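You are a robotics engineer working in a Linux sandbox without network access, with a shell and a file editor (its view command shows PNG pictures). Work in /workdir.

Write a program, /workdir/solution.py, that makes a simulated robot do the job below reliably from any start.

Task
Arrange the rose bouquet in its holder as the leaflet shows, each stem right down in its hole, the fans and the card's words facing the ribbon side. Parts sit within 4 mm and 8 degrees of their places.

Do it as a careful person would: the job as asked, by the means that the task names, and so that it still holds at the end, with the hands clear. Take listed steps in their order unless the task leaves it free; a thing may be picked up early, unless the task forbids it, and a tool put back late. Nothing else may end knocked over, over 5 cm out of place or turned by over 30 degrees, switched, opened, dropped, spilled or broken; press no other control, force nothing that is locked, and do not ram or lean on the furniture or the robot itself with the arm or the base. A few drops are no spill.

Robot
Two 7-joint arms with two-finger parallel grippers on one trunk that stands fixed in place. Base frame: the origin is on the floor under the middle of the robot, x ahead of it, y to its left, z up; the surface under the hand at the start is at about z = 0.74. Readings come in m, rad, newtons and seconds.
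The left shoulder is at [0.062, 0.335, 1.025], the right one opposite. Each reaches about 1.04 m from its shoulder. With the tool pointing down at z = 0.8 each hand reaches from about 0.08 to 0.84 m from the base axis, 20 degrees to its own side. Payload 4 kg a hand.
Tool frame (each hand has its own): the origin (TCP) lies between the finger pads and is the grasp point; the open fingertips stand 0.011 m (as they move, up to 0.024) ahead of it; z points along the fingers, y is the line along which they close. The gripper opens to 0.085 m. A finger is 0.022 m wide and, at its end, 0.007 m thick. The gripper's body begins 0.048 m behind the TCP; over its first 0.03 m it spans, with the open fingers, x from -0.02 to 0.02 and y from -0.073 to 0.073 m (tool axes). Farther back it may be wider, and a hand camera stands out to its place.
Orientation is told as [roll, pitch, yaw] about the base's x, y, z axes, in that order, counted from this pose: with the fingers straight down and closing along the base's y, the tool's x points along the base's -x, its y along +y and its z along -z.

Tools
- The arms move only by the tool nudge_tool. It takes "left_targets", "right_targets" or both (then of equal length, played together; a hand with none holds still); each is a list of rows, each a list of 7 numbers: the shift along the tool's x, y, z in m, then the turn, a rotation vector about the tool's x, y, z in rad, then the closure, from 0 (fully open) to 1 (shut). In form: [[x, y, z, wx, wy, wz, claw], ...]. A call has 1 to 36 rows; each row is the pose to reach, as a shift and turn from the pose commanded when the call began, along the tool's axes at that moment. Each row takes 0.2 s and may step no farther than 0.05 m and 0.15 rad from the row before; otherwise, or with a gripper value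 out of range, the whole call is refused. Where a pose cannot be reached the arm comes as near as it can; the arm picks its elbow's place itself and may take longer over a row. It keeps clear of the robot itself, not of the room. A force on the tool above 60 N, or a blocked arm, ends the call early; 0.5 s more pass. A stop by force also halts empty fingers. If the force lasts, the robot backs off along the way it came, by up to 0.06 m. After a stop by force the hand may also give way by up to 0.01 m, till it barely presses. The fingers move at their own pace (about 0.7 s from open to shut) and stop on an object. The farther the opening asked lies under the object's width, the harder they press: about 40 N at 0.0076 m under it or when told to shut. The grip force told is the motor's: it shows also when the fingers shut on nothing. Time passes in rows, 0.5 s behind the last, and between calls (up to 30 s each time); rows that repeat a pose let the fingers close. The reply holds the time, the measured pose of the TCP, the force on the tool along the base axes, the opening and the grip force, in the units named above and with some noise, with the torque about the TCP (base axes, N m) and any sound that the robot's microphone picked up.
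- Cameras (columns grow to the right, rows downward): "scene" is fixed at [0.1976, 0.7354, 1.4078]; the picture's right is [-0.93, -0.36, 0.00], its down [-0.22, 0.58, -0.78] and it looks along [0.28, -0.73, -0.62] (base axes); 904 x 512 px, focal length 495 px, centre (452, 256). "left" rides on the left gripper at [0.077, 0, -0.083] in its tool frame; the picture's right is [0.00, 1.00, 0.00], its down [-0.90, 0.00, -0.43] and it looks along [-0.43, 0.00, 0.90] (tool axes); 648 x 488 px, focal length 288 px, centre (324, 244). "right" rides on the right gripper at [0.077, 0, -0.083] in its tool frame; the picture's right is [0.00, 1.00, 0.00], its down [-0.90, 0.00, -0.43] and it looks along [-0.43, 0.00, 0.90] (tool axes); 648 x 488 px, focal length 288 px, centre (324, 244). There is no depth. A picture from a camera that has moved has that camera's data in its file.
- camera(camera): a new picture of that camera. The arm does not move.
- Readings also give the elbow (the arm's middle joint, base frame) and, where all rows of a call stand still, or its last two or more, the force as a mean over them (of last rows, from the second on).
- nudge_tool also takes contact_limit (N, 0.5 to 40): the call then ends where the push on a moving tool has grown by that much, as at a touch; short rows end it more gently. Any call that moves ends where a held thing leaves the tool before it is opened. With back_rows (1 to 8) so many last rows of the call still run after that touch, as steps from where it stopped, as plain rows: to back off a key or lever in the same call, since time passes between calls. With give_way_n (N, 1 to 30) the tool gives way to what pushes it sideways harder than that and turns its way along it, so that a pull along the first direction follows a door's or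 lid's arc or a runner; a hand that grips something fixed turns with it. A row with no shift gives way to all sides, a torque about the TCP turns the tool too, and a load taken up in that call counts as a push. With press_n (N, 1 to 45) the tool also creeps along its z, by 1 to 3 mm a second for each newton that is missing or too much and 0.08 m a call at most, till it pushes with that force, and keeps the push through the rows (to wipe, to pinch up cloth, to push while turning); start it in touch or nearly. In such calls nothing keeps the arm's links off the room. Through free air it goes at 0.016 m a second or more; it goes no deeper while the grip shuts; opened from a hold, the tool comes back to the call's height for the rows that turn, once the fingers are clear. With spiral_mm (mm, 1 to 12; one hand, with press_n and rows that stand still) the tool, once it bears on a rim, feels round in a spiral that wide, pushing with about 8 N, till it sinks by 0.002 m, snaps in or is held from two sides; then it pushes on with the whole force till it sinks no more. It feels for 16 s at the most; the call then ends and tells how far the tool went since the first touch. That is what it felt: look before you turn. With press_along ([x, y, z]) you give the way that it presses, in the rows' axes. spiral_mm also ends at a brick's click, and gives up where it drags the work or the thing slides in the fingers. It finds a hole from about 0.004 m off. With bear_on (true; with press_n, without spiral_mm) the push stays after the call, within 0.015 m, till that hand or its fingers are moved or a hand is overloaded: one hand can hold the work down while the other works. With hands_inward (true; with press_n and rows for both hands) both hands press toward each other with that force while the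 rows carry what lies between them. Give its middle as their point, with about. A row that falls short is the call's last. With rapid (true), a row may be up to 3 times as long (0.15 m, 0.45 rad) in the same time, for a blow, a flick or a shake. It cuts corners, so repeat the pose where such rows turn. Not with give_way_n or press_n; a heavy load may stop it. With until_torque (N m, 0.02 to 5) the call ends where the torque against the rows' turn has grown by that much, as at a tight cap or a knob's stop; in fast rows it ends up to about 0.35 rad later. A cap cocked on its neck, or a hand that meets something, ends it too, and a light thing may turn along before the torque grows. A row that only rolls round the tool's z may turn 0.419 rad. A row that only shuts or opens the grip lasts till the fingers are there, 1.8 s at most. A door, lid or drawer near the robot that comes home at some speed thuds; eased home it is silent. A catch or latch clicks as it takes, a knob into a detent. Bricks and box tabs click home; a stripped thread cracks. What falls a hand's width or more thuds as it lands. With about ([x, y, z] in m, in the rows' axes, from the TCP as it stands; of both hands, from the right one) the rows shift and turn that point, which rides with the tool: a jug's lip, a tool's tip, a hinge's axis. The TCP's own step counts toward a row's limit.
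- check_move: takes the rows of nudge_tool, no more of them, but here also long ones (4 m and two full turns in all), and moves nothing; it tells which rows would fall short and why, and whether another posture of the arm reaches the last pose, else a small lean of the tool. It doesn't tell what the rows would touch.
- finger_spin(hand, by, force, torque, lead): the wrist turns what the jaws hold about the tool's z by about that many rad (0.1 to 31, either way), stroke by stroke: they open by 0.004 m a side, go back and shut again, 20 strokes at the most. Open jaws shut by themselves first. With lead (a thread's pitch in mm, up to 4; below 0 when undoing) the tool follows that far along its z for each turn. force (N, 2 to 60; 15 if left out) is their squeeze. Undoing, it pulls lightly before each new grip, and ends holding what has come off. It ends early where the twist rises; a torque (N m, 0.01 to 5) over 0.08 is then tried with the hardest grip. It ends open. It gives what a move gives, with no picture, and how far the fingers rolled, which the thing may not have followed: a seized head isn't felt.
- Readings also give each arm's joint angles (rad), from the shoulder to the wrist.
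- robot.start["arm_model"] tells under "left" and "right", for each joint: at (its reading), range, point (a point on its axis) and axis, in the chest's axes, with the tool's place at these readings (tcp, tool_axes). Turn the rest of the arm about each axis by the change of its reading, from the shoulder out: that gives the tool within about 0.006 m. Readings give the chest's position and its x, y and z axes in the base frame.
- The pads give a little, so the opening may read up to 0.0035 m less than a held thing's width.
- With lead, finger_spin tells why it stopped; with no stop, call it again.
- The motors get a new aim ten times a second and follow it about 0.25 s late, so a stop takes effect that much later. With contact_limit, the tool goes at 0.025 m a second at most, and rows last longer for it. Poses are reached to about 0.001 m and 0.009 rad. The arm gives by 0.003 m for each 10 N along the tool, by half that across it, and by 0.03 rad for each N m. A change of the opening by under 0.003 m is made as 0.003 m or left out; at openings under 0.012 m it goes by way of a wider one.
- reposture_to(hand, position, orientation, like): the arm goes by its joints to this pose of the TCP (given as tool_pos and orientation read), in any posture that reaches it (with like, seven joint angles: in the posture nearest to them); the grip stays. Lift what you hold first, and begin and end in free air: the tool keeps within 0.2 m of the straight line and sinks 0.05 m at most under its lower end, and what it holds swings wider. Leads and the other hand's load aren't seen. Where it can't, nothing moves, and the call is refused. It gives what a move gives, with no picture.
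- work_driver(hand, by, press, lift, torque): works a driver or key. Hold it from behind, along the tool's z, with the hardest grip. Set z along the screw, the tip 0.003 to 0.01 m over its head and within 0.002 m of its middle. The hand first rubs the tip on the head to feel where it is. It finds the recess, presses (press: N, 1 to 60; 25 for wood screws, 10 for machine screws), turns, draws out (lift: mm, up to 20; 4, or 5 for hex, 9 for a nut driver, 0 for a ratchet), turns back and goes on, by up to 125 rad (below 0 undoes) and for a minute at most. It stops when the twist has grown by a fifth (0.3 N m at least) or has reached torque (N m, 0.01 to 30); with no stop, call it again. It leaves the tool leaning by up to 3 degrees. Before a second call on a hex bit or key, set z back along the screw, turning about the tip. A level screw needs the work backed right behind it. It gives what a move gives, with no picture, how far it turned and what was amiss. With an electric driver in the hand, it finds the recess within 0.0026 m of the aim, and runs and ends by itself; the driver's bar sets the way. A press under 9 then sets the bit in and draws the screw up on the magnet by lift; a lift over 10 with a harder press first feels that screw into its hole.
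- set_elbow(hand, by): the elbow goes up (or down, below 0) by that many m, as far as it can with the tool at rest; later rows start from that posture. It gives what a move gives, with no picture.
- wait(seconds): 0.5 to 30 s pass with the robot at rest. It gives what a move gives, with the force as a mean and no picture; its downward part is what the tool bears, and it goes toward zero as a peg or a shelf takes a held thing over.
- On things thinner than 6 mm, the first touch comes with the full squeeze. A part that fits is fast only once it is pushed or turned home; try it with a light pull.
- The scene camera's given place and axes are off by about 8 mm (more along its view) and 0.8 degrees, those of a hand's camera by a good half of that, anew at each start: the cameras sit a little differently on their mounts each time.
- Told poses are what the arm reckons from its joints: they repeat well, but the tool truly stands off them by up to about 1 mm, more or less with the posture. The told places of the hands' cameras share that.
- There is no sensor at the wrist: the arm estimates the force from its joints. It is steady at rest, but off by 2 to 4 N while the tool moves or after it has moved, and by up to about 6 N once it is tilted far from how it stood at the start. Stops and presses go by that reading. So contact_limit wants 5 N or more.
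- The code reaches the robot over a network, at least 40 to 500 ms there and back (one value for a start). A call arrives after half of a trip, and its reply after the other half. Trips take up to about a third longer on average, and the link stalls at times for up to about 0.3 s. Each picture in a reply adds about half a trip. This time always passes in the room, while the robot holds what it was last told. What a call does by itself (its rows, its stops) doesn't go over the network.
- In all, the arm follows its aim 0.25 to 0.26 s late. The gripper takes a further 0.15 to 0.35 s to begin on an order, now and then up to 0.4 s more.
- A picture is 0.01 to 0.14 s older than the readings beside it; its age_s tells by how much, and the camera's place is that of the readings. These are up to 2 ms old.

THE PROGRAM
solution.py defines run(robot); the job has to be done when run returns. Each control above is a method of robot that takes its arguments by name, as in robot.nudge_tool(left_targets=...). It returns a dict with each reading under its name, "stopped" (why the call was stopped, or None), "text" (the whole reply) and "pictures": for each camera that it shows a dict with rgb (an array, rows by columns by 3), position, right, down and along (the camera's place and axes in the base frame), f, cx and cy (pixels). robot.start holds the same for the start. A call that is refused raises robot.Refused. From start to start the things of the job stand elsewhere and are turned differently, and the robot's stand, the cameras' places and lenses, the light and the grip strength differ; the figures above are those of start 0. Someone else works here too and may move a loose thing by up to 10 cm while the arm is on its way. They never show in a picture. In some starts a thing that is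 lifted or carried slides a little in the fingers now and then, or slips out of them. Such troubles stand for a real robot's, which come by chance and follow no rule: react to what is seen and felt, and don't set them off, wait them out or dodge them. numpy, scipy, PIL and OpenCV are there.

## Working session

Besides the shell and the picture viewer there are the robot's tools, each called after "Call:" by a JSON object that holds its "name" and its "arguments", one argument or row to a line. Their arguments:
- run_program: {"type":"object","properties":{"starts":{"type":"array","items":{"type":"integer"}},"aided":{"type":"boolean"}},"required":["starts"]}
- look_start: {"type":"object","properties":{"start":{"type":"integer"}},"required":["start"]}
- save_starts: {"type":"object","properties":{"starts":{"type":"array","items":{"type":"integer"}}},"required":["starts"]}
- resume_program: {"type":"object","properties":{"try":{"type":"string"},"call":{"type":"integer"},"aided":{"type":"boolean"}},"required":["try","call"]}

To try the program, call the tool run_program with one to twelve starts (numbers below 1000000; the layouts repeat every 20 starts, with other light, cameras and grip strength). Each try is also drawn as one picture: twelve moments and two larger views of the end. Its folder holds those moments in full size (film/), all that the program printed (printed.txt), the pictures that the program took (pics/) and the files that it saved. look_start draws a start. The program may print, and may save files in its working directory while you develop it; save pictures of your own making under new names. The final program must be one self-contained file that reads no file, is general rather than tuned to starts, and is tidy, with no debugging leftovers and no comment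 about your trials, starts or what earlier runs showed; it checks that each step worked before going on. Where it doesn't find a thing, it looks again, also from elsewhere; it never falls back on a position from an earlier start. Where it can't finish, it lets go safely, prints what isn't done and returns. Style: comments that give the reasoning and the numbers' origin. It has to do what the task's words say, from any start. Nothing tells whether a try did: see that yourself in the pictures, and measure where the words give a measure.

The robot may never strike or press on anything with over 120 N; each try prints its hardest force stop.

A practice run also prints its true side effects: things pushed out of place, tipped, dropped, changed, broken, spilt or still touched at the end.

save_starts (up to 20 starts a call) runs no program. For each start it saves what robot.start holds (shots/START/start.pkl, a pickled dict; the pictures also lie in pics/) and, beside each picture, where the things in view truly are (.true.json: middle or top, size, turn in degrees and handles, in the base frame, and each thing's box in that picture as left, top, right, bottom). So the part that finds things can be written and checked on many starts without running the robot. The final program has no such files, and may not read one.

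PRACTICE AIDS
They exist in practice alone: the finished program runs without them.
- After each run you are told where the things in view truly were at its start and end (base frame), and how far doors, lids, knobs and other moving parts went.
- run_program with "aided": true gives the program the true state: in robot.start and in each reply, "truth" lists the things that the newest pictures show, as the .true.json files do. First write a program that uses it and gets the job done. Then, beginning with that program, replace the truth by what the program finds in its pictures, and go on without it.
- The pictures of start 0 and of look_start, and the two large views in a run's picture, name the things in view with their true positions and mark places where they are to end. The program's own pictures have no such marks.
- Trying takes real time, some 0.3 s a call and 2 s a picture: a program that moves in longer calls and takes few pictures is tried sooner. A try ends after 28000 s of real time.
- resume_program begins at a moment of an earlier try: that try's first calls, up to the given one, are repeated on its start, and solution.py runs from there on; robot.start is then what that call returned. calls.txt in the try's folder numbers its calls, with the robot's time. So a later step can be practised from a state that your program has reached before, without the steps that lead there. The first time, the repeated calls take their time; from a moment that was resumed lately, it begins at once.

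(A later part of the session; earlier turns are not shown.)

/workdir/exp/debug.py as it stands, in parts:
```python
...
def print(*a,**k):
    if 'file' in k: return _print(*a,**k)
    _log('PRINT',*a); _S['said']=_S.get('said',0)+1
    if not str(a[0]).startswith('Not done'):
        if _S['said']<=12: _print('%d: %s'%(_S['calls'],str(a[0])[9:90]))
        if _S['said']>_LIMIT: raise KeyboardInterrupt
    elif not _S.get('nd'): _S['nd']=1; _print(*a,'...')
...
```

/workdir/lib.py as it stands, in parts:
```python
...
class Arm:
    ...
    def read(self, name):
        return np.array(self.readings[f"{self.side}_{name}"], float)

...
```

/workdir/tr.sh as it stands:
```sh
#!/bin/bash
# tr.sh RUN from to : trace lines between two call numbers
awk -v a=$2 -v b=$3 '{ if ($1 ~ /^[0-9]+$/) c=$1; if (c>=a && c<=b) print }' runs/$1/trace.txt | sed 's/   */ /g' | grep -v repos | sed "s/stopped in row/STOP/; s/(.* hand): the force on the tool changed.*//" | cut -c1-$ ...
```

```bash
cd /workdir; cat > cond.sh <<'EOF'
#!/bin/bash
bash tr.sh $1 ${2:-0} ${3:-9999} 200 | grep -E "< choose|PRINT|INDUCED|< lay_down|> seat|moved True|GAVE|< gauge|NO ROUTE" | sed -E 's/^([0-9]+) [0-9.]+ /\1 /; s/\[[0-9.]+s\]//; s/< choose/C/; s/PRINT Setback:/!!/' | cut -c1-${4:-150}
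EOF
bash cond.sh 027_start142; echo; bash cond.sh 027_start141 | awk 'NR<=45'
```

```text
 73 77.3 C left fan@[0.601 0.205 0.846] t2 s0.93 slant 0 w0.004 cost 0.4 -> fan in socket 1 
 96 134.2 C left fan@[0.601 0.207 0.846] t2 s0.87 slant 0 w0.004 cost 0.4 -> fan in socket 1 
 130 189.4 < gauge_stem tip [-2.8 0. -0.1] tilt [1.2 0. ] fan@[0.593 0.239 1.078] t2 s0.00 
 130 189.4 INDUCED DROP [0.5943 0.239 1.1429] edge 0.26
 136 198.4 !! the fan is no longer in the left hand
 209 264.5 C left fan@[0.56 0.313 0.846] t2 s0.91 err[1.3 0.4 0.5] tt2 slant 0 w0.004 cost 0.4 -> fan in socket 1 
 233 309.3 C left fan@[0.56 0.315 0.845] t2 s0.86 err[0.7 1.6 0.5] tt2 slant 0 w0.004 cost 0.4 -> fan in socket 1 
 260 349.1 < gauge_stem tip [ 0.8 0.1 -0.3] tilt [-0.3 -0.1] fan@[0.594 0.239 1.027] t0 s0.00 err[0.2 0.8 0.5] tt0 
 260 349.1 INDUCED DROP [0.5941 0.2389 1.0928] edge 0.26
 266 357.9 !! the fan is no longer in the left hand
 345 434.2 C left fan@[0.608 0.352 0.754] t97 s0.96 err[-1.9 0. 0.6] tt97 DRAG [0.0739 0.0306 0. ] cost 2.3 -> LAY 
 360 480.1 C left fan@[0.611 0.35 0.753] t95 s0.92 err[ 0.6 -2. -0.4] tt97 DRAG [0.0739 0.0306 0. ] cost 2.2 -> LAY 
 383 524.2 < moved fans' stand moved True 0.48 0.68 [5.434 4.271] pics [374, 377, 380, 383] 
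 383 524.2 C left fan@[0.613 0.35 0.754] t97 s0.92 slant 0 w0.0047 cost 3.7 -> part in the fans' stand 
 407 566.5 C left fan@[0.614 0.349 0.753] t95 s0.92 slant 0 w0.0047 cost 3.7 -> part in the fans' stand 
 421 591.9 > seat part in the fans' stand goal [0.6099 0.2132 0.748 ]
 453 656.4 !! the part in the fans' stand did not go down
 462 668.9 > seat part in the fans' stand goal [0.6099 0.2132 0.748 ]
 491 730.5 !! the part in the fans' stand did not go down
 500 742.6 > seat part in the fans' stand goal [0.6099 0.2132 0.748 ]
 529 803.6 !! the part in the fans' stand did not go down
 538 815.9 > seat part in the fans' stand goal [0.6099 0.2132 0.748 ]
 565 875.5 !! the part in the fans' stand did not go down
 573 895.3 < lay_down fan@[0.514 0.547 0.743] t90 s1.00 
 573 895.3 C left fan@[0.694 0.192 0.745] t92 s0.96 DRAG [0.0739 0.0306 0. ] cost 4.9 -> LAY 
 588 921.9 C left fan@[0.692 0.193 0.746] t91 s0.93 DRAG [0.0739 0.0306 0. ] cost 5.1 -> LAY 
 609 960.6 C left fan@[0.747 0.215 0.745] t92 s0.93 slant 0 w0.0047 cost 4.2 -> LAY 
 626 990.1 !! the fingers shut to 0 mm on the fan
 641 1005.6 C left fan@[0.82 0.184 0.744] t90 s0.90 slant 180 w0.0047 cost 4.9 -> LAY 
 651 1032.4 !! no place to lay the fan down
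 651 1032.4 !! no place to lay the fan down
 651 1032.4 !! no place to lay the fan down
 651 1032.4 !! no place to lay the fan down
 651 1032.4 !! no place to lay the fan down
 651 1032.4 !! no place to lay the fan down
 651 1032.4 !! no place to lay the fan down
 651 1032.4 !! no place to lay the fan down
 651 1032.4 !! no place to lay the fan down
 651 1032.4 !! no place to lay the fan down
 651 1032.4 !! no place to lay the fan down
 651 1032.4 !! no place to lay the fan down
 651 1032.4 !! no place to lay the fan down
 651 1032.4 !! no place to lay the fan down

 72 82.6 C right fan@[0.615 0.139 0.846] t4 s0.77 slant 15 w0.004 cost 0.7 -> fan in socket 1 
 93 142.3 C right fan@[0.616 0.139 0.846] t4 s0.75 slant 15 w0.004 cost 0.7 -> fan in socket 1 
 130 206.6 < gauge_stem tip [ 1.8 -0. -4.5] tilt [-1.8 0. ] fan@[ 0.605 -0.398 1.02 ] t17 s0.00 
 130 206.6 INDUCED DROP [ 0.5982 -0.4102 1.0877] edge 0.31
 136 216.4 !! the fan is no longer in the right hand
 210 296.4 C right fan@[0.605 0.255 0.845] t3 s0.79 slant 30 w0.004 cost 1.9 -> fan in socket 1 
 238 355.0 C right fan@[0.605 0.255 0.845] t3 s0.79 slant 30 w0.004 cost 1.9 -> fan in socket 1 
 264 405.3 < gauge_stem tip [ 2.8 0.2 -3.7] tilt [-2.3 -0.4] fan@[ 0.615 -0.383 1.011] t32 s0.00 
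 264 405.3 INDUCED DROP [ 0.5985 -0.4107 1.0836] edge 0.31
 270 415.4 !! the fan is no longer in the right hand
 350 505.9 C right fan@[ 0.518 -0.403 0.835] t135 s0.94 DRAG [-0.0727 0.1755 0. ] cost 8.3 -> LAY 
 365 553.5 C right fan@[ 0.522 -0.404 0.836] t133 s0.90 DRAG [-0.0727 0.1755 0. ] cost 8.9 -> LAY 
 388 607.3 C right fan@[ 0.614 -0.384 0.8 ] t84 s0.84 DRAG [ 0.1344 -0.1344 0. ] cost 14.4 -> LAY 
 403 639.1 C right fan@[ 0.615 -0.384 0.8 ] t83 s0.87 DRAG [0.0077 0.0185 0. ] cost 13.0 -> LAY 
 438 710.1 C right fan@[ 0.614 -0.385 0.798] t82 s0.87 DRAG [ 0.1344 -0.1344 0. ] cost 14.3 -> LAY 
 475 790.8 C None 
 475 790.8 !! no part for the fan in socket 1 is to be seen
 603 967.2 C right fan@[ 0.486 -0.383 0.841] t143 s0.79 slant -180 w0.0047 cost 3.8 -> LAY 
 618 1015.0 C right fan@[ 0.5 -0.4 0.837] t145 s0.72 slant -180 w0.0047 cost 3.8 -> LAY 
 635 1048.6 !! the fingers shut to 0 mm on the fan
 647 1065.4 C right fan@[ 0.507 -0.397 0.836] t140 s0.74 slant -180 w0.0047 cost 3.4 -> LAY 
 662 1101.3 !! the fingers shut to 0 mm on the fan
 680 1125.0 C right fan@[ 0.507 -0.395 0.836] t139 s0.73 DRAG [-0.0497 0.1201 0. ] cost 8.3 -> LAY 
 707 1189.6 C right fan@[ 0.517 -0.369 0.808] t114 s0.83 slant -180 w0.0047 cost 3.8 -> LAY 
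 723 1244.3 < lay_down fan@[ 0.407 -0.681 0.743] t90 s1.00 
 723 1244.3 C right fan@[ 0.407 -0.681 0.743] t90 s1.00 slant 0 w0.0047 cost 7.5 -> part in the rack 
 747 1286.8 C right fan@[ 0.408 -0.681 0.744] t91 s0.93 slant 0 w0.0047 cost 6.6 -> part in the rack 
 759 1313.5 > seat part in the rack goal [ 0.5534 -0.3241 0.748 ]
 781 1363.6 C right fan@[ 0.553 -0.324 0.846] t0 s1.00 slant 0 w0.004 cost 0.4 -> fan in socket 2 
 802 1394.2 C right fan@[ 0.549 -0.316 0.845] t6 s0.74 slant 0 w0.004 cost 0.4 -> fan in socket 2 
 832 1455.5 < gauge_stem tip [-2.5 0.2 -4.5] tilt [ 0.6 -0.2] fan@[ 0.6 -0.409 1.023] t1 s0.00 
 832 1455.5 > seat fan in socket 2 goal [ 0.5787 -0.1661 0.775 ]
 847 1487.3 C right fan@[ 0.615 -0.384 0.796] t69 s0.77 DRAG [0.08 0. 0. ] cost 11.9 -> LAY 
 865 1516.8 C right fan@[ 0.617 -0.384 0.799] t68 s0.86 DRAG [0.08 0. 0. ] cost 9.5 -> LAY 
 886 1557.0 C right fan@[ 0.614 -0.385 0.798] t69 s0.89 DRAG [0.08 0. 0. ] cost 9.7 -> LAY 
 910 1606.5 < moved fans' stand moved True 0.31 0.54 [ 5.1568 -13.6573] pics [898, 901, 904, 910] 
 910 1606.5 C right fan@[ 0.613 -0.383 0.795] t68 s0.89 DRAG [ 0.0739 -0.0306 0. ] cost 11.0 -> LAY 
 934 1656.8 C right fan@[ 0.631 -0.399 0.785] t65 s0.79 DRAG [ 0.1201 -0.0497 0. ] cost 11.5 -> LAY 
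 955 1699.7 C right fan@[ 0.637 -0.411 0.775] t78 s0.88 slant 0 w0.0047 cost 6.6 -> LAY 
 967 1721.8 C right fan@[ 0.636 -0.406 0.783] t71 s0.84 slant 0 w0.0047 cost 5.3 -> LAY 
 982 1749.8 !! the fingers shut to 0 mm on the fan
 994 1765.5 C right fan@[ 0.643 -0.404 0.778] t68 s0.90 DRAG [ 0.0919 -0.0919 0. ] cost 9.2 -> LAY 
1017 C right fan@[ 0.641 -0.41 0.772] t66 s0.87 DRAG [ 0.1201 -0.0497 0. ] cost 8.7 -> LAY 
1029 C right fan@[ 0.644 -0.405 0.778] t68 s0.86 DRAG [ 0.0919 -0.0919 0. ] cost 8.9 -> LAY 
1053 C right fan@[ 0.645 -0.406 0.778] t68 s0.83 DRAG [0.04 0. 0. ] cost 8.8 -> LAY 
```

```bash
cd /workdir && bash tr.sh 027_start142 360 455 140
```

```text
 360 480.1 < moved rack moved False 0.00 pics [348, 351, 354, 360] [0.0s]
 360 480.1 < moved fans' stand moved False 0.58 pics [348, 351, 354, 360] [0.1s]
 360 480.1 > take_stock pics [348, 351, 354, 360]
 360 480.1 < take_stock 17 loose
 fan@[0.611 0.35 0.753] t95 s0.92 err[ 0.6 -2. -0.4] tt97 [0.2s]
 360 480.1 > choose 1
 360 480.1 < choose left fan@[0.611 0.35 0.753] t95 s0.92 err[ 0.6 -2. -0.4] tt97 DRAG [0.0739 0.0306 0. ] cost 2.2 -> LAY [8.5s]
 360 480.1 > drag fan [0.6097 0.3654 0.7807] [ 0. 0. -1.]
 367 498.2 < still_there True 0.91 fan@[0.611 0.35 0.753] t95 s0.92 err[ 0.6 -2. -0.4] tt97 [0.1s]
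 368 501.8 l nudge 6.0 [0.61 0.3651 0.7859] F [ 0.4 -1.1 2. ] w0.0 g23 
 369 504.2 l nudge 6.0 [0.6099 0.3651 0.7766] F [0.2 0.1 2.2] w0.0 g22 STOP 9 
 371 509.8 > look_closely left fan@[0.685 0.381 0.753] t95 s0.00 err[74.6 28.6 -0.4] tt97
 383 524.2 < moved rack moved False 0.02 pics [374, 377, 380, 383] [0.0s]
 383 524.2 < moved fans' stand moved True 0.48 0.68 [5.434 4.271] pics [374, 377, 380, 383] [0.2s]
 383 524.2 > take_stock pics [374, 377, 380, 383]
 383 524.2 < take_stock 17 loose
 NEW fan@[0.613 0.35 0.754] t97 s0.92 [4.6s]
 383 524.2 > choose 2
 383 524.2 < choose left fan@[0.613 0.35 0.754] t97 s0.92 slant 0 w0.0047 cost 3.7 -> part in the fans' stand [9.3s]
 383 524.2 > inspect left
 392 548.7 < moved fans' stand moved False 0.53 pics [386, 389, 392] [0.2s]
 392 548.7 > look_closely left fan@[0.613 0.35 0.754] t97 s0.92
 407 566.5 < moved rack moved False 0.00 pics [398, 401, 404, 407] [0.0s]
 407 566.5 < moved fans' stand moved False 0.61 pics [398, 401, 404, 407] [0.1s]
 407 566.5 > take_stock pics [398, 401, 404, 407]
 407 566.5 < take_stock 17 loose
 fan@[0.614 0.349 0.753] t95 s0.92 [0.2s]
 407 566.5 > choose 1
 407 566.5 < choose left fan@[0.614 0.349 0.753] t95 s0.92 slant 0 w0.0047 cost 3.7 -> part in the fans' stand [1.6s]
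 407 566.5 > pick fan [0.6186 0.297 0.7772]
 408 570.4 l nudge [0.6141 0.3189 0.9183] F [ 2.4 -1.1 1.5] w16.0 g0 
 416 579.4 < still_there True 0.58 fan@[0.614 0.349 0.753] t95 s0.92 [0.1s]
 417 583.2 l nudge 6.0 [0.618 0.3039 0.7866] F [ 1.1 -1.3 0.2] w16.0 g0 
 418 585.4 l nudge 6.0 [0.6189 0.2966 0.7779] F [1.4 0.4 1.3] w16.0 g0 
 420 588.2 l nudge [0.6189 0.2969 0.7772] F [ 1. -0.2 1.1] w4.4 g24 
 421 591.9 > seat part in the fans' stand goal [0.6099 0.2132 0.748 ]
 429 602.2 < moved fans' stand moved False 0.08 pics [429] [0.0s]
 430 607.0 l nudge 6.0 [0.6089 0.233 0.824 ] F [ 1.1 -1.8 1.9] w4.4 g24 
 431 608.1 l nudge 6.0 [0.6088 0.2331 0.825 ] F [ 1.3 -1.9 0.8] w4.4 g24 
 433 612.8 l nudge 6.0 [0.6095 0.2328 0.8112] F [ 0.6 -1.1 2.7] w4.4 g24 STOP 16 
 436 619.1 l nudge 6.0 [0.6127 0.2333 0.8114] F [ 0.6 -1.8 1.8] w4.4 g25 STOP 15 
 439 625.5 l nudge 6.0 [0.6109 0.2352 0.8114] F [ 1.1 -1.4 0.7] w4.4 g24 STOP 15 
 442 631.9 l nudge 6.0 [0.6077 0.2352 0.8114] F [-0.4 -0.8 -0.1] w4.4 g24 STOP 16 
 445 638.0 l nudge 6.0 [0.606 0.2326 0.8115] F [ 1.6 -2.2 1. ] w4.4 g24 STOP 14 
 448 644.6 l nudge 6.0 [0.6076 0.2303 0.8114] F [ 0. -1.2 1.5] w4.4 g24 STOP 16 
 451 651.0 l nudge 6.0 [0.611 0.2306 0.8113] F [ 1.1 -2.3 0.6] w4.4 g24 STOP 15 
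 453 656.4 ! SETBACK seat the part in the fans' stand did not go down
 453 656.4 PRINT Setback: the part in the fans' stand did not go down
 453 656.4 > inspect left
```

```bash
cd /workdir && cat pics.py | head -20; python3 pics.py 027_start142 374 386 411 426 456 465 -n 3 -s 0.7
```

```text
"""pics.py RUN call... [-c x0,y0,x1,y1] [-n cols] [-s scale]: montage of the pictures of these calls -> tmp/a.png"""
import sys,glob,cv2,numpy as np
a=sys.argv[1:]; opt={}
for f in ('-c','-n','-s'):
    if f in a: i=a.index(f); opt[f]=a[i+1]; del a[i:i+2]
ims=[]
run=a[0]
for c in a[1:]:
    if 'start' in c: run=c; continue
    calls=[l.split() for l in open(f'/workdir/runs/{run}/calls.txt')]
    n=sum(1 for l in calls if l[0].isdigit() and int(l[0])<=int(c) and 'camera' in l)
    fs=[f for f in sorted(glob.glob(f'/workdir/runs/{run}/pics/*.png')) if not f.split('/')[-1].startswith('000')]
    fs.sort(key=lambda f:int(f.split('/')[-1].split('_')[0])); im=cv2.imread(fs[n-1])
    if '-c' in opt: x0,y0,x1,y1=map(int,opt['-c'].split(',')); im=im[y0:y1,x0:x1]
    s=float(opt.get('-s',1)); im=cv2.resize(im,None,fx=s,fy=s,interpolation=cv2.INTER_CUBIC if s>1 else cv2.INTER_AREA)
    cv2.putText(im,c,(3,14),0,0.5,(0,255,255)); ims.append(im)
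n=int(opt.get('-n',4)); ims+=[ims[0]*0]*(-len(ims)%n)
cv2.imwrite('/workdir/tmp/a.png',np.vstack([np.hstack(ims[i:i+n]) for i in range(0,len(ims),n)]))
```

View /workdir/tmp/a.png

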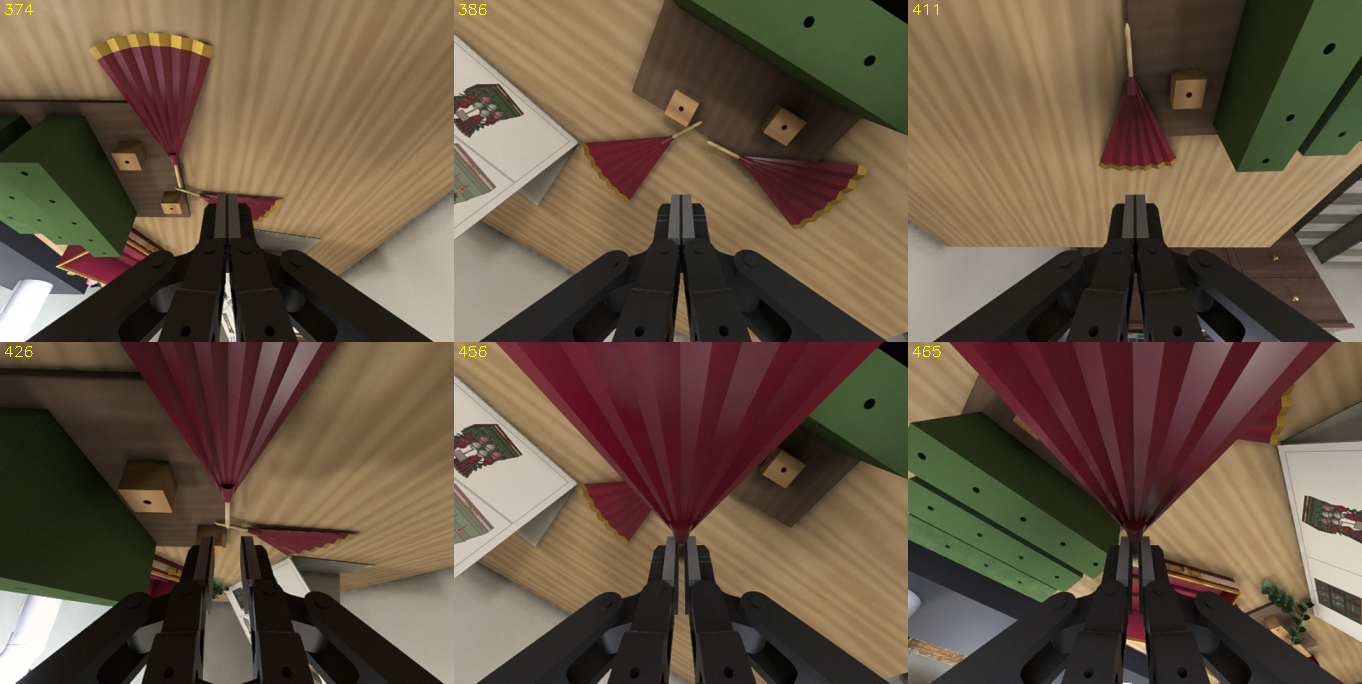

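```bash
cd /workdir && sed -n '368,372p' runs/027_start142/calls.txt | cut -c1-600; cat > dragstat.py <<'EOF'
import sys,re,numpy as np
for n in sys.argv[1:]:
    L=open(f'runs/{n}/trace.txt').read().split('\n'); last=None; pend=None
    for i,l in enumerate(L):
        m=re.search(r'< choose \w+ (\w+)@\[(.*?)\] t(\d+) .*?(DRAG \[(.*?)\]|slant).* cost ([\d.]+)',l)
        if m:
            p=np.array(m[2].split(),float)
            if pend: print(n[-3:],*pend[:-1],'moved',((p-pend[-1])*1e3).round().astype(int),'t',m[3]); pend=None
            last=(m[1],p,m[3],m[5] and (np.array(m[5].split(),float)[:2]*1e3).round().astype(int),m[6])
        if '> drag' in l:
            a=re.findall(r'\[(.*?)\]',l); tz=float(a[1].split()[2]); st=[x for x in L[i:i+8] if 'nudge' in x and '6.0' in x]
            z=float(re.search(r'\[(.*?)\]',st[-1])[1].split()[2]) if st else 0
            pend=(l.split()[0],last[0],last[1],'t',last[2],'plan',last[3],'c',last[4],'tz',round(tz,2),'touch %.0f'%((z-float(a[0].split()[2]))*1e3),'stop' if st and 'stopped' in st[-1] else 'FREE',last[1])
EOF
python3 dragstat.py $(ls runs | grep ^027)
```

```text
368 501.8 s nudge_tool
369 504.2 s nudge_tool
370 507.8 s nudge_tool
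371 509.8 s nudge_tool
372 510.6 s check_move
136 484 fan [0.729 0.375 0.745] t 90 plan [74 31] c 2.5 tz -0.91 touch -5 stop moved [67 28 -1] t 90
136 984 fan [ 0.599 -0.433  0.752] t 94 plan [  50 -120] c 7.4 tz -0.91 touch -4 stop moved [ 3  1 -5] t 83
136 1010 fan [ 0.602 -0.432  0.747] t 83 plan [   0 -190] c 7.9 tz -1.0 touch -14 stop moved [-3 -3  6] t 95
136 1120 fan [ 0.599 -0.434  0.752] t 95 plan [  50 -120] c 7.5 tz -1.0 touch -4 stop moved [ 0 -2  1] t 97
136 1155 fan [ 0.598 -0.435  0.752] t 95 plan [  50 -120] c 7.5 tz -1.0 touch -4 stop moved [ 7  0 -5] t 84
136 1182 fan [ 0.605 -0.435  0.747] t 84 plan [   0 -190] c 7.7 tz -1.0 touch -13 stop moved [22 26 81] t 3
136 1472 card [ 0.56  -0.301  0.778] t 90 plan [ 0 40] c 5.0 tz -0.91 touch -10 stop moved [ 8 33 -4] t 92
136 1525 card [ 0.565 -0.276  0.756] t 62 plan [ 0 40] c 13.8 tz -0.91 touch 2 stop moved [-14 -18  21] t 90
136 1554 card [ 0.549 -0.292  0.777] t 89 plan [15 37] c 7.9 tz -0.71 touch -4 stop moved [ 0  0 -3] t 85
136 1577 card [ 0.549 -0.292  0.774] t 85 plan [ 0 40] c 7.8 tz -0.71 touch 1 stop moved [-1  3  6] t 98
136 1606 card [ 0.548 -0.289  0.78 ] t 98 plan [ 0 40] c 7.5 tz -0.91 touch -814 FREE moved [1 0 7] t 102
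136 1757 card [ 0.556 -0.294  0.744] t 60 plan [   0 -190] c 8.9 tz -0.91 touch -1 stop moved [-7  4 35] t 99
136 1787 card [ 0.549 -0.29   0.779] t 99 plan [ 0 40] c 6.5 tz -0.91 touch -8 stop moved [  2   9 -20] t 79
136 1815 card [ 0.551 -0.281  0.759] t 79 plan [ 0 20] c 8.2 tz -0.91 touch 0 stop moved [-5 18 18] t 88
136 1836 card [ 0.546 -0.263  0.777] t 88 plan [ 8 18] c 5.7 tz -0.91 touch -5 stop moved [13 11 -1] t 95
136 1863 card [ 0.558 -0.255  0.778] t 99 plan [ 0 40] c 7.2 tz -0.91 touch -7 stop moved [-8  2  1] t 96
136 1888 card [ 0.55  -0.253  0.779] t 96 plan [ 0 40] c 7.0 tz -0.91 touch -10 stop moved [  3   2 -10] t 85
136 1915 card [ 0.546 -0.263  0.78 ] t 98 plan [ 0 20] c 6.8 tz -0.91 touch -6 stop moved [-9  5  2] t 98
136 1940 card [ 0.537 -0.258  0.782] t 98 plan [ 8 18] c 9.1 tz -0.91 touch -7 stop moved [-1  4 -8] t 90
136 1969 card [ 0.538 -0.257  0.782] t 100 plan [ 0 20] c 8.9 tz -0.91 touch -6 stop moved [-5  1  1] t 98
136 1994 card [ 0.533 -0.256  0.783] t 98 plan [14 14] c 10.6 tz -0.91 touch -6 stop moved [14 10 -4] t 98
136 2015 card [ 0.547 -0.246  0.779] t 98 plan [ 0 40] c 6.7 tz -0.91 touch -4 stop moved [-1 -1  1] t 98
136 2044 card [ 0.544 -0.244  0.775] t 93 plan [ 0 40] c 7.9 tz -0.91 touch -2 stop moved [ 12   1 -25] t 68
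136 2070 card [ 0.556 -0.243  0.75 ] t 68 plan [-15  37] c 11.0 tz -0.91 touch 1 stop moved [-14  28   8] t 74
136 2105 card [ 0.536 -0.216  0.771] t 80 plan [14 14] c 7.2 tz -0.91 touch -10 stop moved [  2  -1 -10] t 77
136 2134 card [ 0.538 -0.217  0.761] t 77 plan [ 8 18] c 11.7 tz -0.91 touch -1 stop moved [ 7 11 -6] t 71
136 2296 card [ 0.548 -0.201  0.754] t 71 plan [-18  -8] c 6.8 tz -1.0 touch -8 stop moved [-15 -20   6] t 71
136 2343 card [ 0.534 -0.222  0.76 ] t 76 plan [ 0 20] c 10.3 tz -0.91 touch -3 stop moved [11 16 12] t 89
136 2364 card [ 0.545 -0.206  0.772] t 89 plan [-28  28] c 7.6 tz -0.91 touch -20 FREE moved [-10  12   0] t 91
136 2387 card [ 0.535 -0.194  0.772] t 91 plan [-14  14] c 8.7 tz -1.0 touch -20 FREE moved [ -4 -10   6] t 95
136 2408 card [ 0.531 -0.204  0.778] t 95 plan [ 15 -37] c 8.6 tz -1.0 touch -20 FREE moved [ 3 -3 -5] t 92
136 2466 card [ 0.535 -0.205  0.774] t 92 plan [-28  28] c 9.4 tz -0.91 touch -20 FREE moved [ 3 14  6] t 96
141 365 fan [ 0.522 -0.404  0.836] t 133 plan [-73 176] c 8.9 tz -0.91 touch -1 stop moved [ 92  20 -36] t 84
141 403 fan [ 0.615 -0.384  0.8  ] t 83 plan [ 8 18] c 13.0 tz -1.0 touch -13 stop moved [-1 -1 -2] t 82
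141 438 fan [ 0.614 -0.385  0.798] t 82 plan [ 134 -134] c 14.3 tz -0.91 touch -10 stop moved [-128    2   43] t 143
141 680 fan [ 0.507 -0.395  0.836] t 139 plan [-50 120] c 8.3 tz -0.91 touch -21 FREE moved [ 10  26 -28] t 114
141 865 fan [ 0.617 -0.384  0.799] t 68 plan [80  0] c 9.5 tz -1.0 touch 3 stop moved [-3 -1 -1] t 69
141 886 fan [ 0.614 -0.385  0.798] t 69 plan [80  0] c 9.7 tz -1.0 touch 1 stop moved [-1  2 -3] t 68
141 910 fan [ 0.613 -0.383  0.795] t 68 plan [ 74 -31] c 11.0 tz -1.0 touch 3 stop moved [ 18 -16 -10] t 65
141 934 fan [ 0.631 -0.399  0.785] t 65 plan [120 -50] c 11.5 tz -0.71 touch 0 stop moved [  6 -12 -10] t 78
141 994 fan [ 0.643 -0.404  0.778] t 68 plan [ 92 -92] c 9.2 tz -0.71 touch -4 stop moved [-2 -6 -6] t 66
141 1029 fan [ 0.644 -0.405  0.778] t 68 plan [ 92 -92] c 8.9 tz -0.71 touch -3 stop moved [ 1 -1  0] t 68
141 1068 fan [ 0.644 -0.404  0.778] t 68 plan [40  0] c 9.3 tz -1.0 touch 0 stop moved [-2 -2 -6] t 78
141 1091 fan [ 0.642 -0.406  0.772] t 78 plan [37 15] c 9.2 tz -1.0 touch 2 stop moved [5 0 5] t 60
141 1112 fan [ 0.647 -0.406  0.777] t 60 plan [ 37 -15] c 8.8 tz -0.91 touch -2 stop moved [-1  7  6] t 56
141 1133 fan [ 0.646 -0.399  0.783] t 56 plan [120 -50] c 9.2 tz -0.91 touch 2 stop moved [ 0 -5 -6] t 67
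141 1169 fan [ 0.645 -0.403  0.777] t 68 plan [40  0] c 9.4 tz -1.0 touch 0 stop moved [2 1 0] t 64
141 1192 fan [ 0.647 -0.402  0.777] t 64 plan [120 -50] c 9.8 tz -0.91 touch 1 stop moved [ 2 -2 -1] t 69
141 1225 fan [ 0.648 -0.404  0.776] t 69 plan [40  0] c 8.3 tz -1.0 touch 1 stop moved [ 0 -4 -5] t 68
141 1246 fan [ 0.648 -0.408  0.771] t 68 plan [ 37 -15] c 8.2 tz -0.91 touch 1 stop moved [0 1 7] t 72
141 1299 fan [ 0.648 -0.404  0.776] t 69 plan [40  0] c 8.0 tz -1.0 touch -0 stop moved [ 2 -3 -7] t 64
141 1320 fan [ 0.65  -0.407  0.769] t 64 plan [ 37 -15] c 7.5 tz -0.91 touch 1 stop moved [-2  2 11] t 65
141 1343 fan [ 0.648 -0.405  0.78 ] t 65 plan [40  0] c 8.0 tz -1.0 touch 1 stop moved [0 1 0] t 68
141 1364 fan [ 0.648 -0.404  0.78 ] t 68 plan [40  0] c 7.7 tz -1.0 touch -4 stop moved [ 1  3 -7] t 68
141 1385 fan [ 0.649 -0.401  0.773] t 68 plan [18 -8] c 7.8 tz -0.91 touch -1 stop moved [-2 -4  4] t 69
141 1406 fan [ 0.647 -0.405  0.777] t 69 plan [40  0] c 7.7 tz -1.0 touch 1 stop moved [ 2 -2 -2] t 67
141 1427 fan [ 0.649 -0.407  0.775] t 67 plan [40  0] c 8.1 tz -0.91 touch -3 stop moved [ 2  2 -4] t 60
141 1450 fan [ 0.651 -0.405  0.771] t 60 plan [ 37 -15] c 9.0 tz -0.91 touch 3 stop moved [-2  0  5] t 67
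141 1476 fan [ 0.649 -0.405  0.776] t 67 plan [ 37 -15] c 8.7 tz -0.91 touch -5 stop moved [-1  0  1] t 69
141 1499 fan [ 0.648 -0.405  0.777] t 69 plan [ 92 -92] c 7.9 tz -0.91 touch -3 stop moved [ 3 -4 -1] t 69
141 1532 fan [ 0.65  -0.408  0.776] t 69 plan [40  0] c 7.6 tz -0.91 touch -3 stop moved [ 0 -2  0] t 70
141 1558 fan [ 0.65  -0.41   0.776] t 70 plan [20  0] c 7.4 tz -0.91 touch -4 stop moved [-1  2  0] t 68
141 1581 fan [ 0.649 -0.408  0.776] t 68 plan [40  0] c 7.8 tz -0.91 touch -3 stop moved [  2  -2 -10] t 49
141 1604 fan [ 0.651 -0.41   0.766] t 49 plan [37 15] c 7.1 tz -0.91 touch -0 stop moved [-2  2  9] t 68
141 1627 fan [ 0.649 -0.408  0.775] t 68 plan [40  0] c 8.0 tz -0.91 touch -1 stop moved [ 1 -3 -7] t 55
141 1650 fan [ 0.65  -0.411  0.768] t 55 plan [40  0] c 7.5 tz -0.91 touch -0 stop moved [-1  3  9] t 67
141 1673 fan [ 0.649 -0.408  0.777] t 67 plan [40  0] c 8.0 tz -0.91 touch -2 stop moved [-3 -5 -6] t 82
141 1726 fan [ 0.647 -0.41   0.773] t 74 plan [ 37 -15] c 8.0 tz -0.91 touch 0 stop moved [2 1 4] t 70
141 1749 fan [ 0.649 -0.409  0.777] t 70 plan [40  0] c 7.7 tz -1.0 touch -2 stop moved [ 2  1 -4] t 61
141 1770 fan [ 0.651 -0.408  0.773] t 61 plan [ 37 -15] c 8.2 tz -0.91 touch -5 stop moved [3 2 6] t 57
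141 1793 fan [ 0.654 -0.406  0.779] t 57 plan [120 -50] c 8.3 tz -0.91 touch 3 stop moved [-6 -4 -4] t 70
141 1832 fan [ 0.647 -0.41   0.776] t 69 plan [40  0] c 8.1 tz -0.91 touch -4 stop moved [ 1 -1 -5] t 75
141 1855 fan [ 0.648 -0.411  0.771] t 75 plan [40  0] c 8.0 tz -0.91 touch -3 stop moved [-2  0  1] t 71
141 1881 fan [ 0.646 -0.411  0.772] t 71 plan [ 37 -15] c 8.2 tz -0.91 touch 1 stop moved [0 0 5] t 71
141 1904 fan [ 0.646 -0.411  0.777] t 71 plan [40  0] c 8.1 tz -1.0 touch -0 stop moved [2 1 0] t 69
141 1925 fan [ 0.648 -0.41   0.777] t 69 plan [20  0] c 7.9 tz -0.91 touch -5 stop moved [ 0 -1  0] t 69
141 1948 fan [ 0.648 -0.411  0.777] t 69 plan [40  0] c 8.1 tz -1.0 touch 0 stop moved [ 1  0 -9] t 58
141 1969 fan [ 0.649 -0.411  0.768] t 58 plan [40  0] c 7.5 tz -0.91 touch -0 stop moved [1 2 1] t 49
141 1992 fan [ 0.65  -0.409  0.769] t 49 plan [40  0] c 8.7 tz -0.91 touch -4 stop moved [4 2 7] t 62
141 2018 fan [ 0.654 -0.407  0.776] t 62 plan [120 -50] c 8.2 tz -0.91 touch 0 stop moved [-9 -5 -5] t 76
141 2058 fan [ 0.647 -0.41   0.776] t 69 plan [40  0] c 8.2 tz -0.91 touch -4 stop moved [ 4  2 -6] t 73
141 2079 fan [ 0.651 -0.408  0.77 ] t 73 plan [18 -8] c 7.7 tz -0.71 touch 1 stop moved [-3 -1  3] t 72
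141 2102 fan [ 0.648 -0.409  0.773] t 72 plan [40  0] c 7.9 tz -0.91 touch -3 stop moved [-1 -2  1] t 70
141 2128 fan [ 0.647 -0.411  0.774] t 70 plan [40  0] c 8.3 tz -0.91 touch -2 stop moved [-1  1 -2] t 64
141 2151 fan [ 0.646 -0.41   0.772] t 64 plan [ 37 -15] c 9.0 tz -0.91 touch 6 stop moved [ 2 -2  5] t 69
141 2174 fan [ 0.648 -0.412  0.777] t 69 plan [40  0] c 8.0 tz -0.91 touch -5 stop moved [ 2  2 -2] t 62
141 2197 fan [ 0.65  -0.41   0.775] t 62 plan [ 37 -15] c 8.4 tz -0.91 touch -4 stop moved [-3  4  6] t 64
141 2225 fan [ 0.647 -0.406  0.781] t 64 plan [40  0] c 7.9 tz -1.0 touch 1 stop moved [ 3  1 -4] t 61
141 2246 fan [ 0.65  -0.405  0.777] t 61 plan [40  0] c 8.6 tz -0.91 touch -9 stop moved [-1 -2 -4] t 60
141 2269 fan [ 0.649 -0.407  0.773] t 60 plan [ 37 -15] c 8.9 tz -0.91 touch 0 stop moved [-2 -1  4] t 68
141 2295 fan [ 0.647 -0.408  0.777] t 68 plan [40  0] c 8.3 tz -0.91 touch -2 stop moved [ 4 -1 -9] t 58
141 2318 fan [ 0.651 -0.409  0.768] t 58 plan [40  0] c 7.2 tz -0.91 touch -1 stop moved [-3 -3  3] t 63
141 2341 fan [ 0.648 -0.412  0.771] t 63 plan [40  0] c 8.3 tz -0.91 touch 5 stop moved [1 3 1] t 56
141 2367 fan [ 0.649 -0.409  0.772] t 56 plan [40  0] c 8.0 tz -0.91 touch -5 stop moved [0 1 0] t 59
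141 2390 fan [ 0.649 -0.408  0.772] t 59 plan [ 37 -15] c 8.6 tz -0.91 touch 3 stop moved [-2 -1  1] t 64
141 2413 fan [ 0.647 -0.409  0.773] t 64 plan [ 37 -15] c 8.4 tz -0.91 touch -3 stop moved [1 0 3] t 65
141 2436 fan [ 0.648 -0.409  0.776] t 65 plan [ 37 -15] c 8.4 tz -0.91 touch 2 stop moved [ 0 -1  1] t 69
141 2462 fan [ 0.648 -0.41   0.777] t 69 plan [40  0] c 8.1 tz -0.91 touch -5 stop moved [ 0  1 -4] t 64
141 2485 fan [ 0.648 -0.409  0.773] t 64 plan [ 28 -28] c 8.9 tz -0.91 touch 0 stop moved [-1 -3  4] t 70
141 2508 fan [ 0.647 -0.412  0.777] t 70 plan [40  0] c 8.1 tz -1.0 touch -0 stop moved [6 5 1] t 59
141 2529 fan [ 0.653 -0.407  0.778] t 59 plan [40  0] c 8.7 tz -0.91 touch 2 stop moved [0 3 1] t 56
141 2555 fan [ 0.653 -0.404  0.779] t 56 plan [120 -50] c 8.3 tz -0.91 touch 1 stop moved [-5 -5 -5] t 70
141 2588 fan [ 0.648 -0.409  0.776] t 69 plan [40  0] c 8.0 tz -1.0 touch -1 stop moved [ 1 -1 -3] t 65
141 2609 fan [ 0.649 -0.41   0.773] t 65 plan [40  0] c 8.2 tz -0.91 touch -4 stop moved [ 0  0 -1] t 61
141 2632 fan [ 0.649 -0.41   0.772] t 61 plan [ 37 -15] c 8.6 tz -0.91 touch 2 stop moved [-1 -1  4] t 69
141 2658 fan [ 0.648 -0.411  0.776] t 69 plan [40  0] c 7.9 tz -0.91 touch -4 stop moved [-2  0 -1] t 68
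141 2681 fan [ 0.646 -0.411  0.775] t 68 plan [ 28 -28] c 8.4 tz -0.91 touch -2 stop moved [-1 -5 -1] t 73
141 2704 fan [ 0.645 -0.416  0.774] t 73 plan [40  0] c 8.1 tz -0.71 touch -1 stop moved [5 6 2] t 64
141 2725 fan [ 0.65  -0.41   0.776] t 64 plan [ 37 -15] c 8.5 tz -0.91 touch -7 stop moved [1 1 2] t 62
141 2746 fan [ 0.651 -0.409  0.778] t 62 plan [ 37 -15] c 8.5 tz -0.91 touch 1 stop moved [-1 -1 -5] t 58
141 2772 fan [ 0.65  -0.41   0.773] t 58 plan [ 37 -15] c 8.1 tz -0.91 touch -5 stop moved [0 0 3] t 60
141 2795 fan [ 0.65  -0.41   0.776] t 60 plan [ 37 -15] c 8.8 tz -0.91 touch 4 stop moved [2 2 1] t 60
141 2818 fan [ 0.652 -0.408  0.777] t 60 plan [40  0] c 8.5 tz -0.91 touch 3 stop moved [-1 -1 -5] t 56
141 2839 fan [ 0.651 -0.409  0.772] t 56 plan [ 37 -15] c 8.3 tz -0.91 touch -6 stop moved [-4 -2  6] t 67
141 2860 fan [ 0.647 -0.411  0.778] t 67 plan [40  0] c 8.5 tz -1.0 touch -0 stop moved [ 1 -1 -2] t 68
142 360 fan [0.611 0.35  0.753] t 95 plan [74 31] c 2.2 tz -1.0 touch -4 stop moved [2 0 1] t 97
142 588 fan [0.692 0.193 0.746] t 91 plan [74 31] c 5.1 tz -0.91 touch -4 stop moved [55 22 -1] t 92
143 624 fan [0.74  0.183 0.763] t 87 plan [-18   8] c 8.3 tz -1.0 touch -3 stop moved [-6  1  7] t 96
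143 656 fan [0.733 0.184 0.773] t 96 plan [-8 18] c 10.5 tz -0.71 touch -7 stop moved [-5 11  1] t 98
144 342 fan [0.637 0.207 0.745] t 86 plan [18  8] c 1.9 tz -1.0 touch -2 stop moved [0 0 1] t 86
144 543 fan [0.535 0.201 0.772] t 85 plan [ 8 18] c 8.2 tz -1.0 touch -4 stop moved [1 4 4] t 91
144 566 fan [0.536 0.205 0.776] t 91 plan [14 14] c 7.4 tz -1.0 touch -8 stop moved [ 0 -1 -5] t 86
144 594 fan [0.536 0.204 0.771] t 86 plan [ 8 18] c 7.9 tz -0.91 touch -3 stop moved [ 0  4 -4] t 81
144 622 fan [0.536 0.208 0.767] t 81 plan [14 14] c 7.2 tz -1.0 touch -2 stop moved [ 9 18 -1] t 81
144 650 fan [0.545 0.226 0.766] t 81 plan [18  8] c 6.4 tz -1.0 touch -4 stop moved [ 1  0 -1] t 81
144 679 fan [0.546 0.226 0.765] t 81 plan [18  8] c 6.3 tz -0.91 touch -3 stop moved [0 1 0] t 79
144 707 fan [0.546 0.227 0.765] t 79 plan [18  8] c 5.7 tz -1.0 touch -1 stop moved [0 0 2] t 81
144 771 fan [0.546 0.226 0.765] t 81 plan [14 14] c 6.7 tz -1.0 touch -4 stop moved [1 1 1] t 82
144 794 fan [0.547 0.227 0.766] t 82 plan [14 14] c 6.7 tz -1.0 touch -5 stop moved [0 0 0] t 82
144 848 fan [0.547 0.226 0.765] t 82 plan [14 14] c 6.7 tz -1.0 touch -5 stop moved [ 0  2 -2] t 78
144 871 fan [0.547 0.228 0.763] t 78 plan [14 14] c 5.8 tz -1.0 touch 3 stop moved [1 0 1] t 76
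144 894 fan [0.548 0.228 0.764] t 76 plan [37 15] c 5.9 tz -1.0 touch 4 stop moved [1 9 1] t 71
144 942 fan [0.543 0.225 0.766] t 82 plan [18  8] c 6.2 tz -0.71 touch -6 stop moved [ 3  2 -3] t 80
144 967 fan [0.546 0.227 0.763] t 80 plan [14 14] c 6.1 tz -1.0 touch -1 stop moved [ 0 -1  1] t 81
144 988 fan [0.546 0.226 0.764] t 81 plan [14 14] c 6.5 tz -1.0 touch -3 stop moved [ 2  2 -1] t 78
144 1014 fan [0.548 0.228 0.763] t 78 plan [14 14] c 5.6 tz -1.0 touch 2 stop moved [-1  0  2] t 80
144 1035 fan [0.547 0.228 0.765] t 80 plan [  0 -20] c 6.3 tz -1.0 touch -2 stop moved [-1 -2  0] t 82
144 1088 fan [0.546 0.225 0.765] t 82 plan [  0 -20] c 6.7 tz -1.0 touch -5 stop moved [ 0 -2  1] t 82
144 1140 fan [0.547 0.223 0.765] t 82 plan [  0 -20] c 6.8 tz -1.0 touch -4 stop moved [0 0 0] t 81
144 1163 fan [0.547 0.223 0.765] t 81 plan [  0 -20] c 6.6 tz -1.0 touch -5 stop moved [-1 -2  0] t 81
144 1186 fan [0.546 0.221 0.765] t 81 plan [  0 -20] c 6.7 tz -1.0 touch -4 stop moved [ 0 -1  1] t 82
144 1240 fan [0.547 0.221 0.765] t 81 plan [92 92] c 6.5 tz -1.0 touch -4 stop moved [0 1 0] t 82
144 1276 fan [0.547 0.221 0.764] t 81 plan [92 92] c 6.3 tz -1.0 touch -3 stop moved [ 3 -5 13] t 91
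144 1315 fan [0.547 0.221 0.765] t 81 plan [92 92] c 6.5 tz -1.0 touch -4 stop moved [-5 -6  3] t 89
144 1348 fan [0.547 0.221 0.765] t 82 plan [92 92] c 6.5 tz -1.0 touch -4 stop moved [-11 -10  -3] t 86
144 1381 fan [0.547 0.221 0.765] t 82 plan [92 92] c 6.6 tz -1.0 touch -5 stop moved [-4 -6  4] t 90
144 1444 fan [0.548 0.221 0.764] t 81 plan [92 92] c 6.4 tz -1.0 touch -4 stop moved [ 1  0 -1] t 82
144 1479 fan [0.548 0.221 0.764] t 81 plan [92 92] c 6.3 tz -1.0 touch -4 stop moved [ 1 -1  0] t 82
144 1512 fan [0.548 0.221 0.765] t 81 plan [92 92] c 6.4 tz -1.0 touch -4 stop moved [-2  1 -1] t 82
144 1545 fan [0.548 0.221 0.765] t 81 plan [92 92] c 6.3 tz -1.0 touch -4 stop moved [ 1 -1 -2] t 81
144 1578 fan [0.548 0.221 0.765] t 81 plan [  0 -20] c 6.5 tz -1.0 touch -4 stop moved [-1  0  0] t 81
144 1599 fan [0.547 0.221 0.765] t 81 plan [14 14] c 6.0 tz -1.0 touch -4 stop moved [ 1  1 -2] t 80
144 1620 fan [0.548 0.222 0.763] t 80 plan [57 57] c 5.8 tz -1.0 touch 0 stop moved [ 0 -1  1] t 82
144 1646 fan [0.548 0.221 0.764] t 82 plan [ 8 18] c 6.5 tz -1.0 touch -4 stop moved [0 2 0] t 78
144 1667 fan [0.548 0.223 0.764] t 78 plan [14 14] c 5.5 tz -1.0 touch 2 stop moved [ 1 -2  0] t 80
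144 1688 fan [0.549 0.221 0.764] t 80 plan [92 92] c 5.7 tz -1.0 touch -1 stop moved [ 3 -5 16] t 95
144 2635 card [ 0.59  -0.389  0.742] t 89 plan [  0 -20] c 3.5 tz -0.91 touch -6 stop moved [  1 -17  -1] t 90
145 489 fan [0.659 0.255 0.79 ] t 113 plan [-74  31] c 6.5 tz -1.0 touch -14 stop moved [-28  61 -33] t 81
145 512 fan [0.631 0.316 0.757] t 81 plan [31 74] c 9.2 tz -0.91 touch -4 stop moved [-25 -37  -5] t 94
145 572 fan [0.617 0.331 0.747] t 92 plan [ 0 20] c 9.3 tz -1.0 touch -3 stop moved [-12 -47   5] t 93
145 647 fan [0.614 0.342 0.746] t 92 plan [ 73 176] c 8.3 tz -1.0 touch 0 stop moved [ -8 -56   7] t 92
145 680 fan [0.615 0.341 0.751] t 90 plan [37 15] c 10.0 tz -1.0 touch -2 stop moved [-11 -51   0] t 95
145 802 fan [0.617 0.344 0.746] t 90 plan [ 73 176] c 7.3 tz -1.0 touch -4 stop moved [47 63  0] t 92
145 1811 fan [0.29  0.683 0.76 ] t 72 plan [120  50] c 6.0 tz -1.0 touch -6 stop moved [172  32 -15] t 90
```

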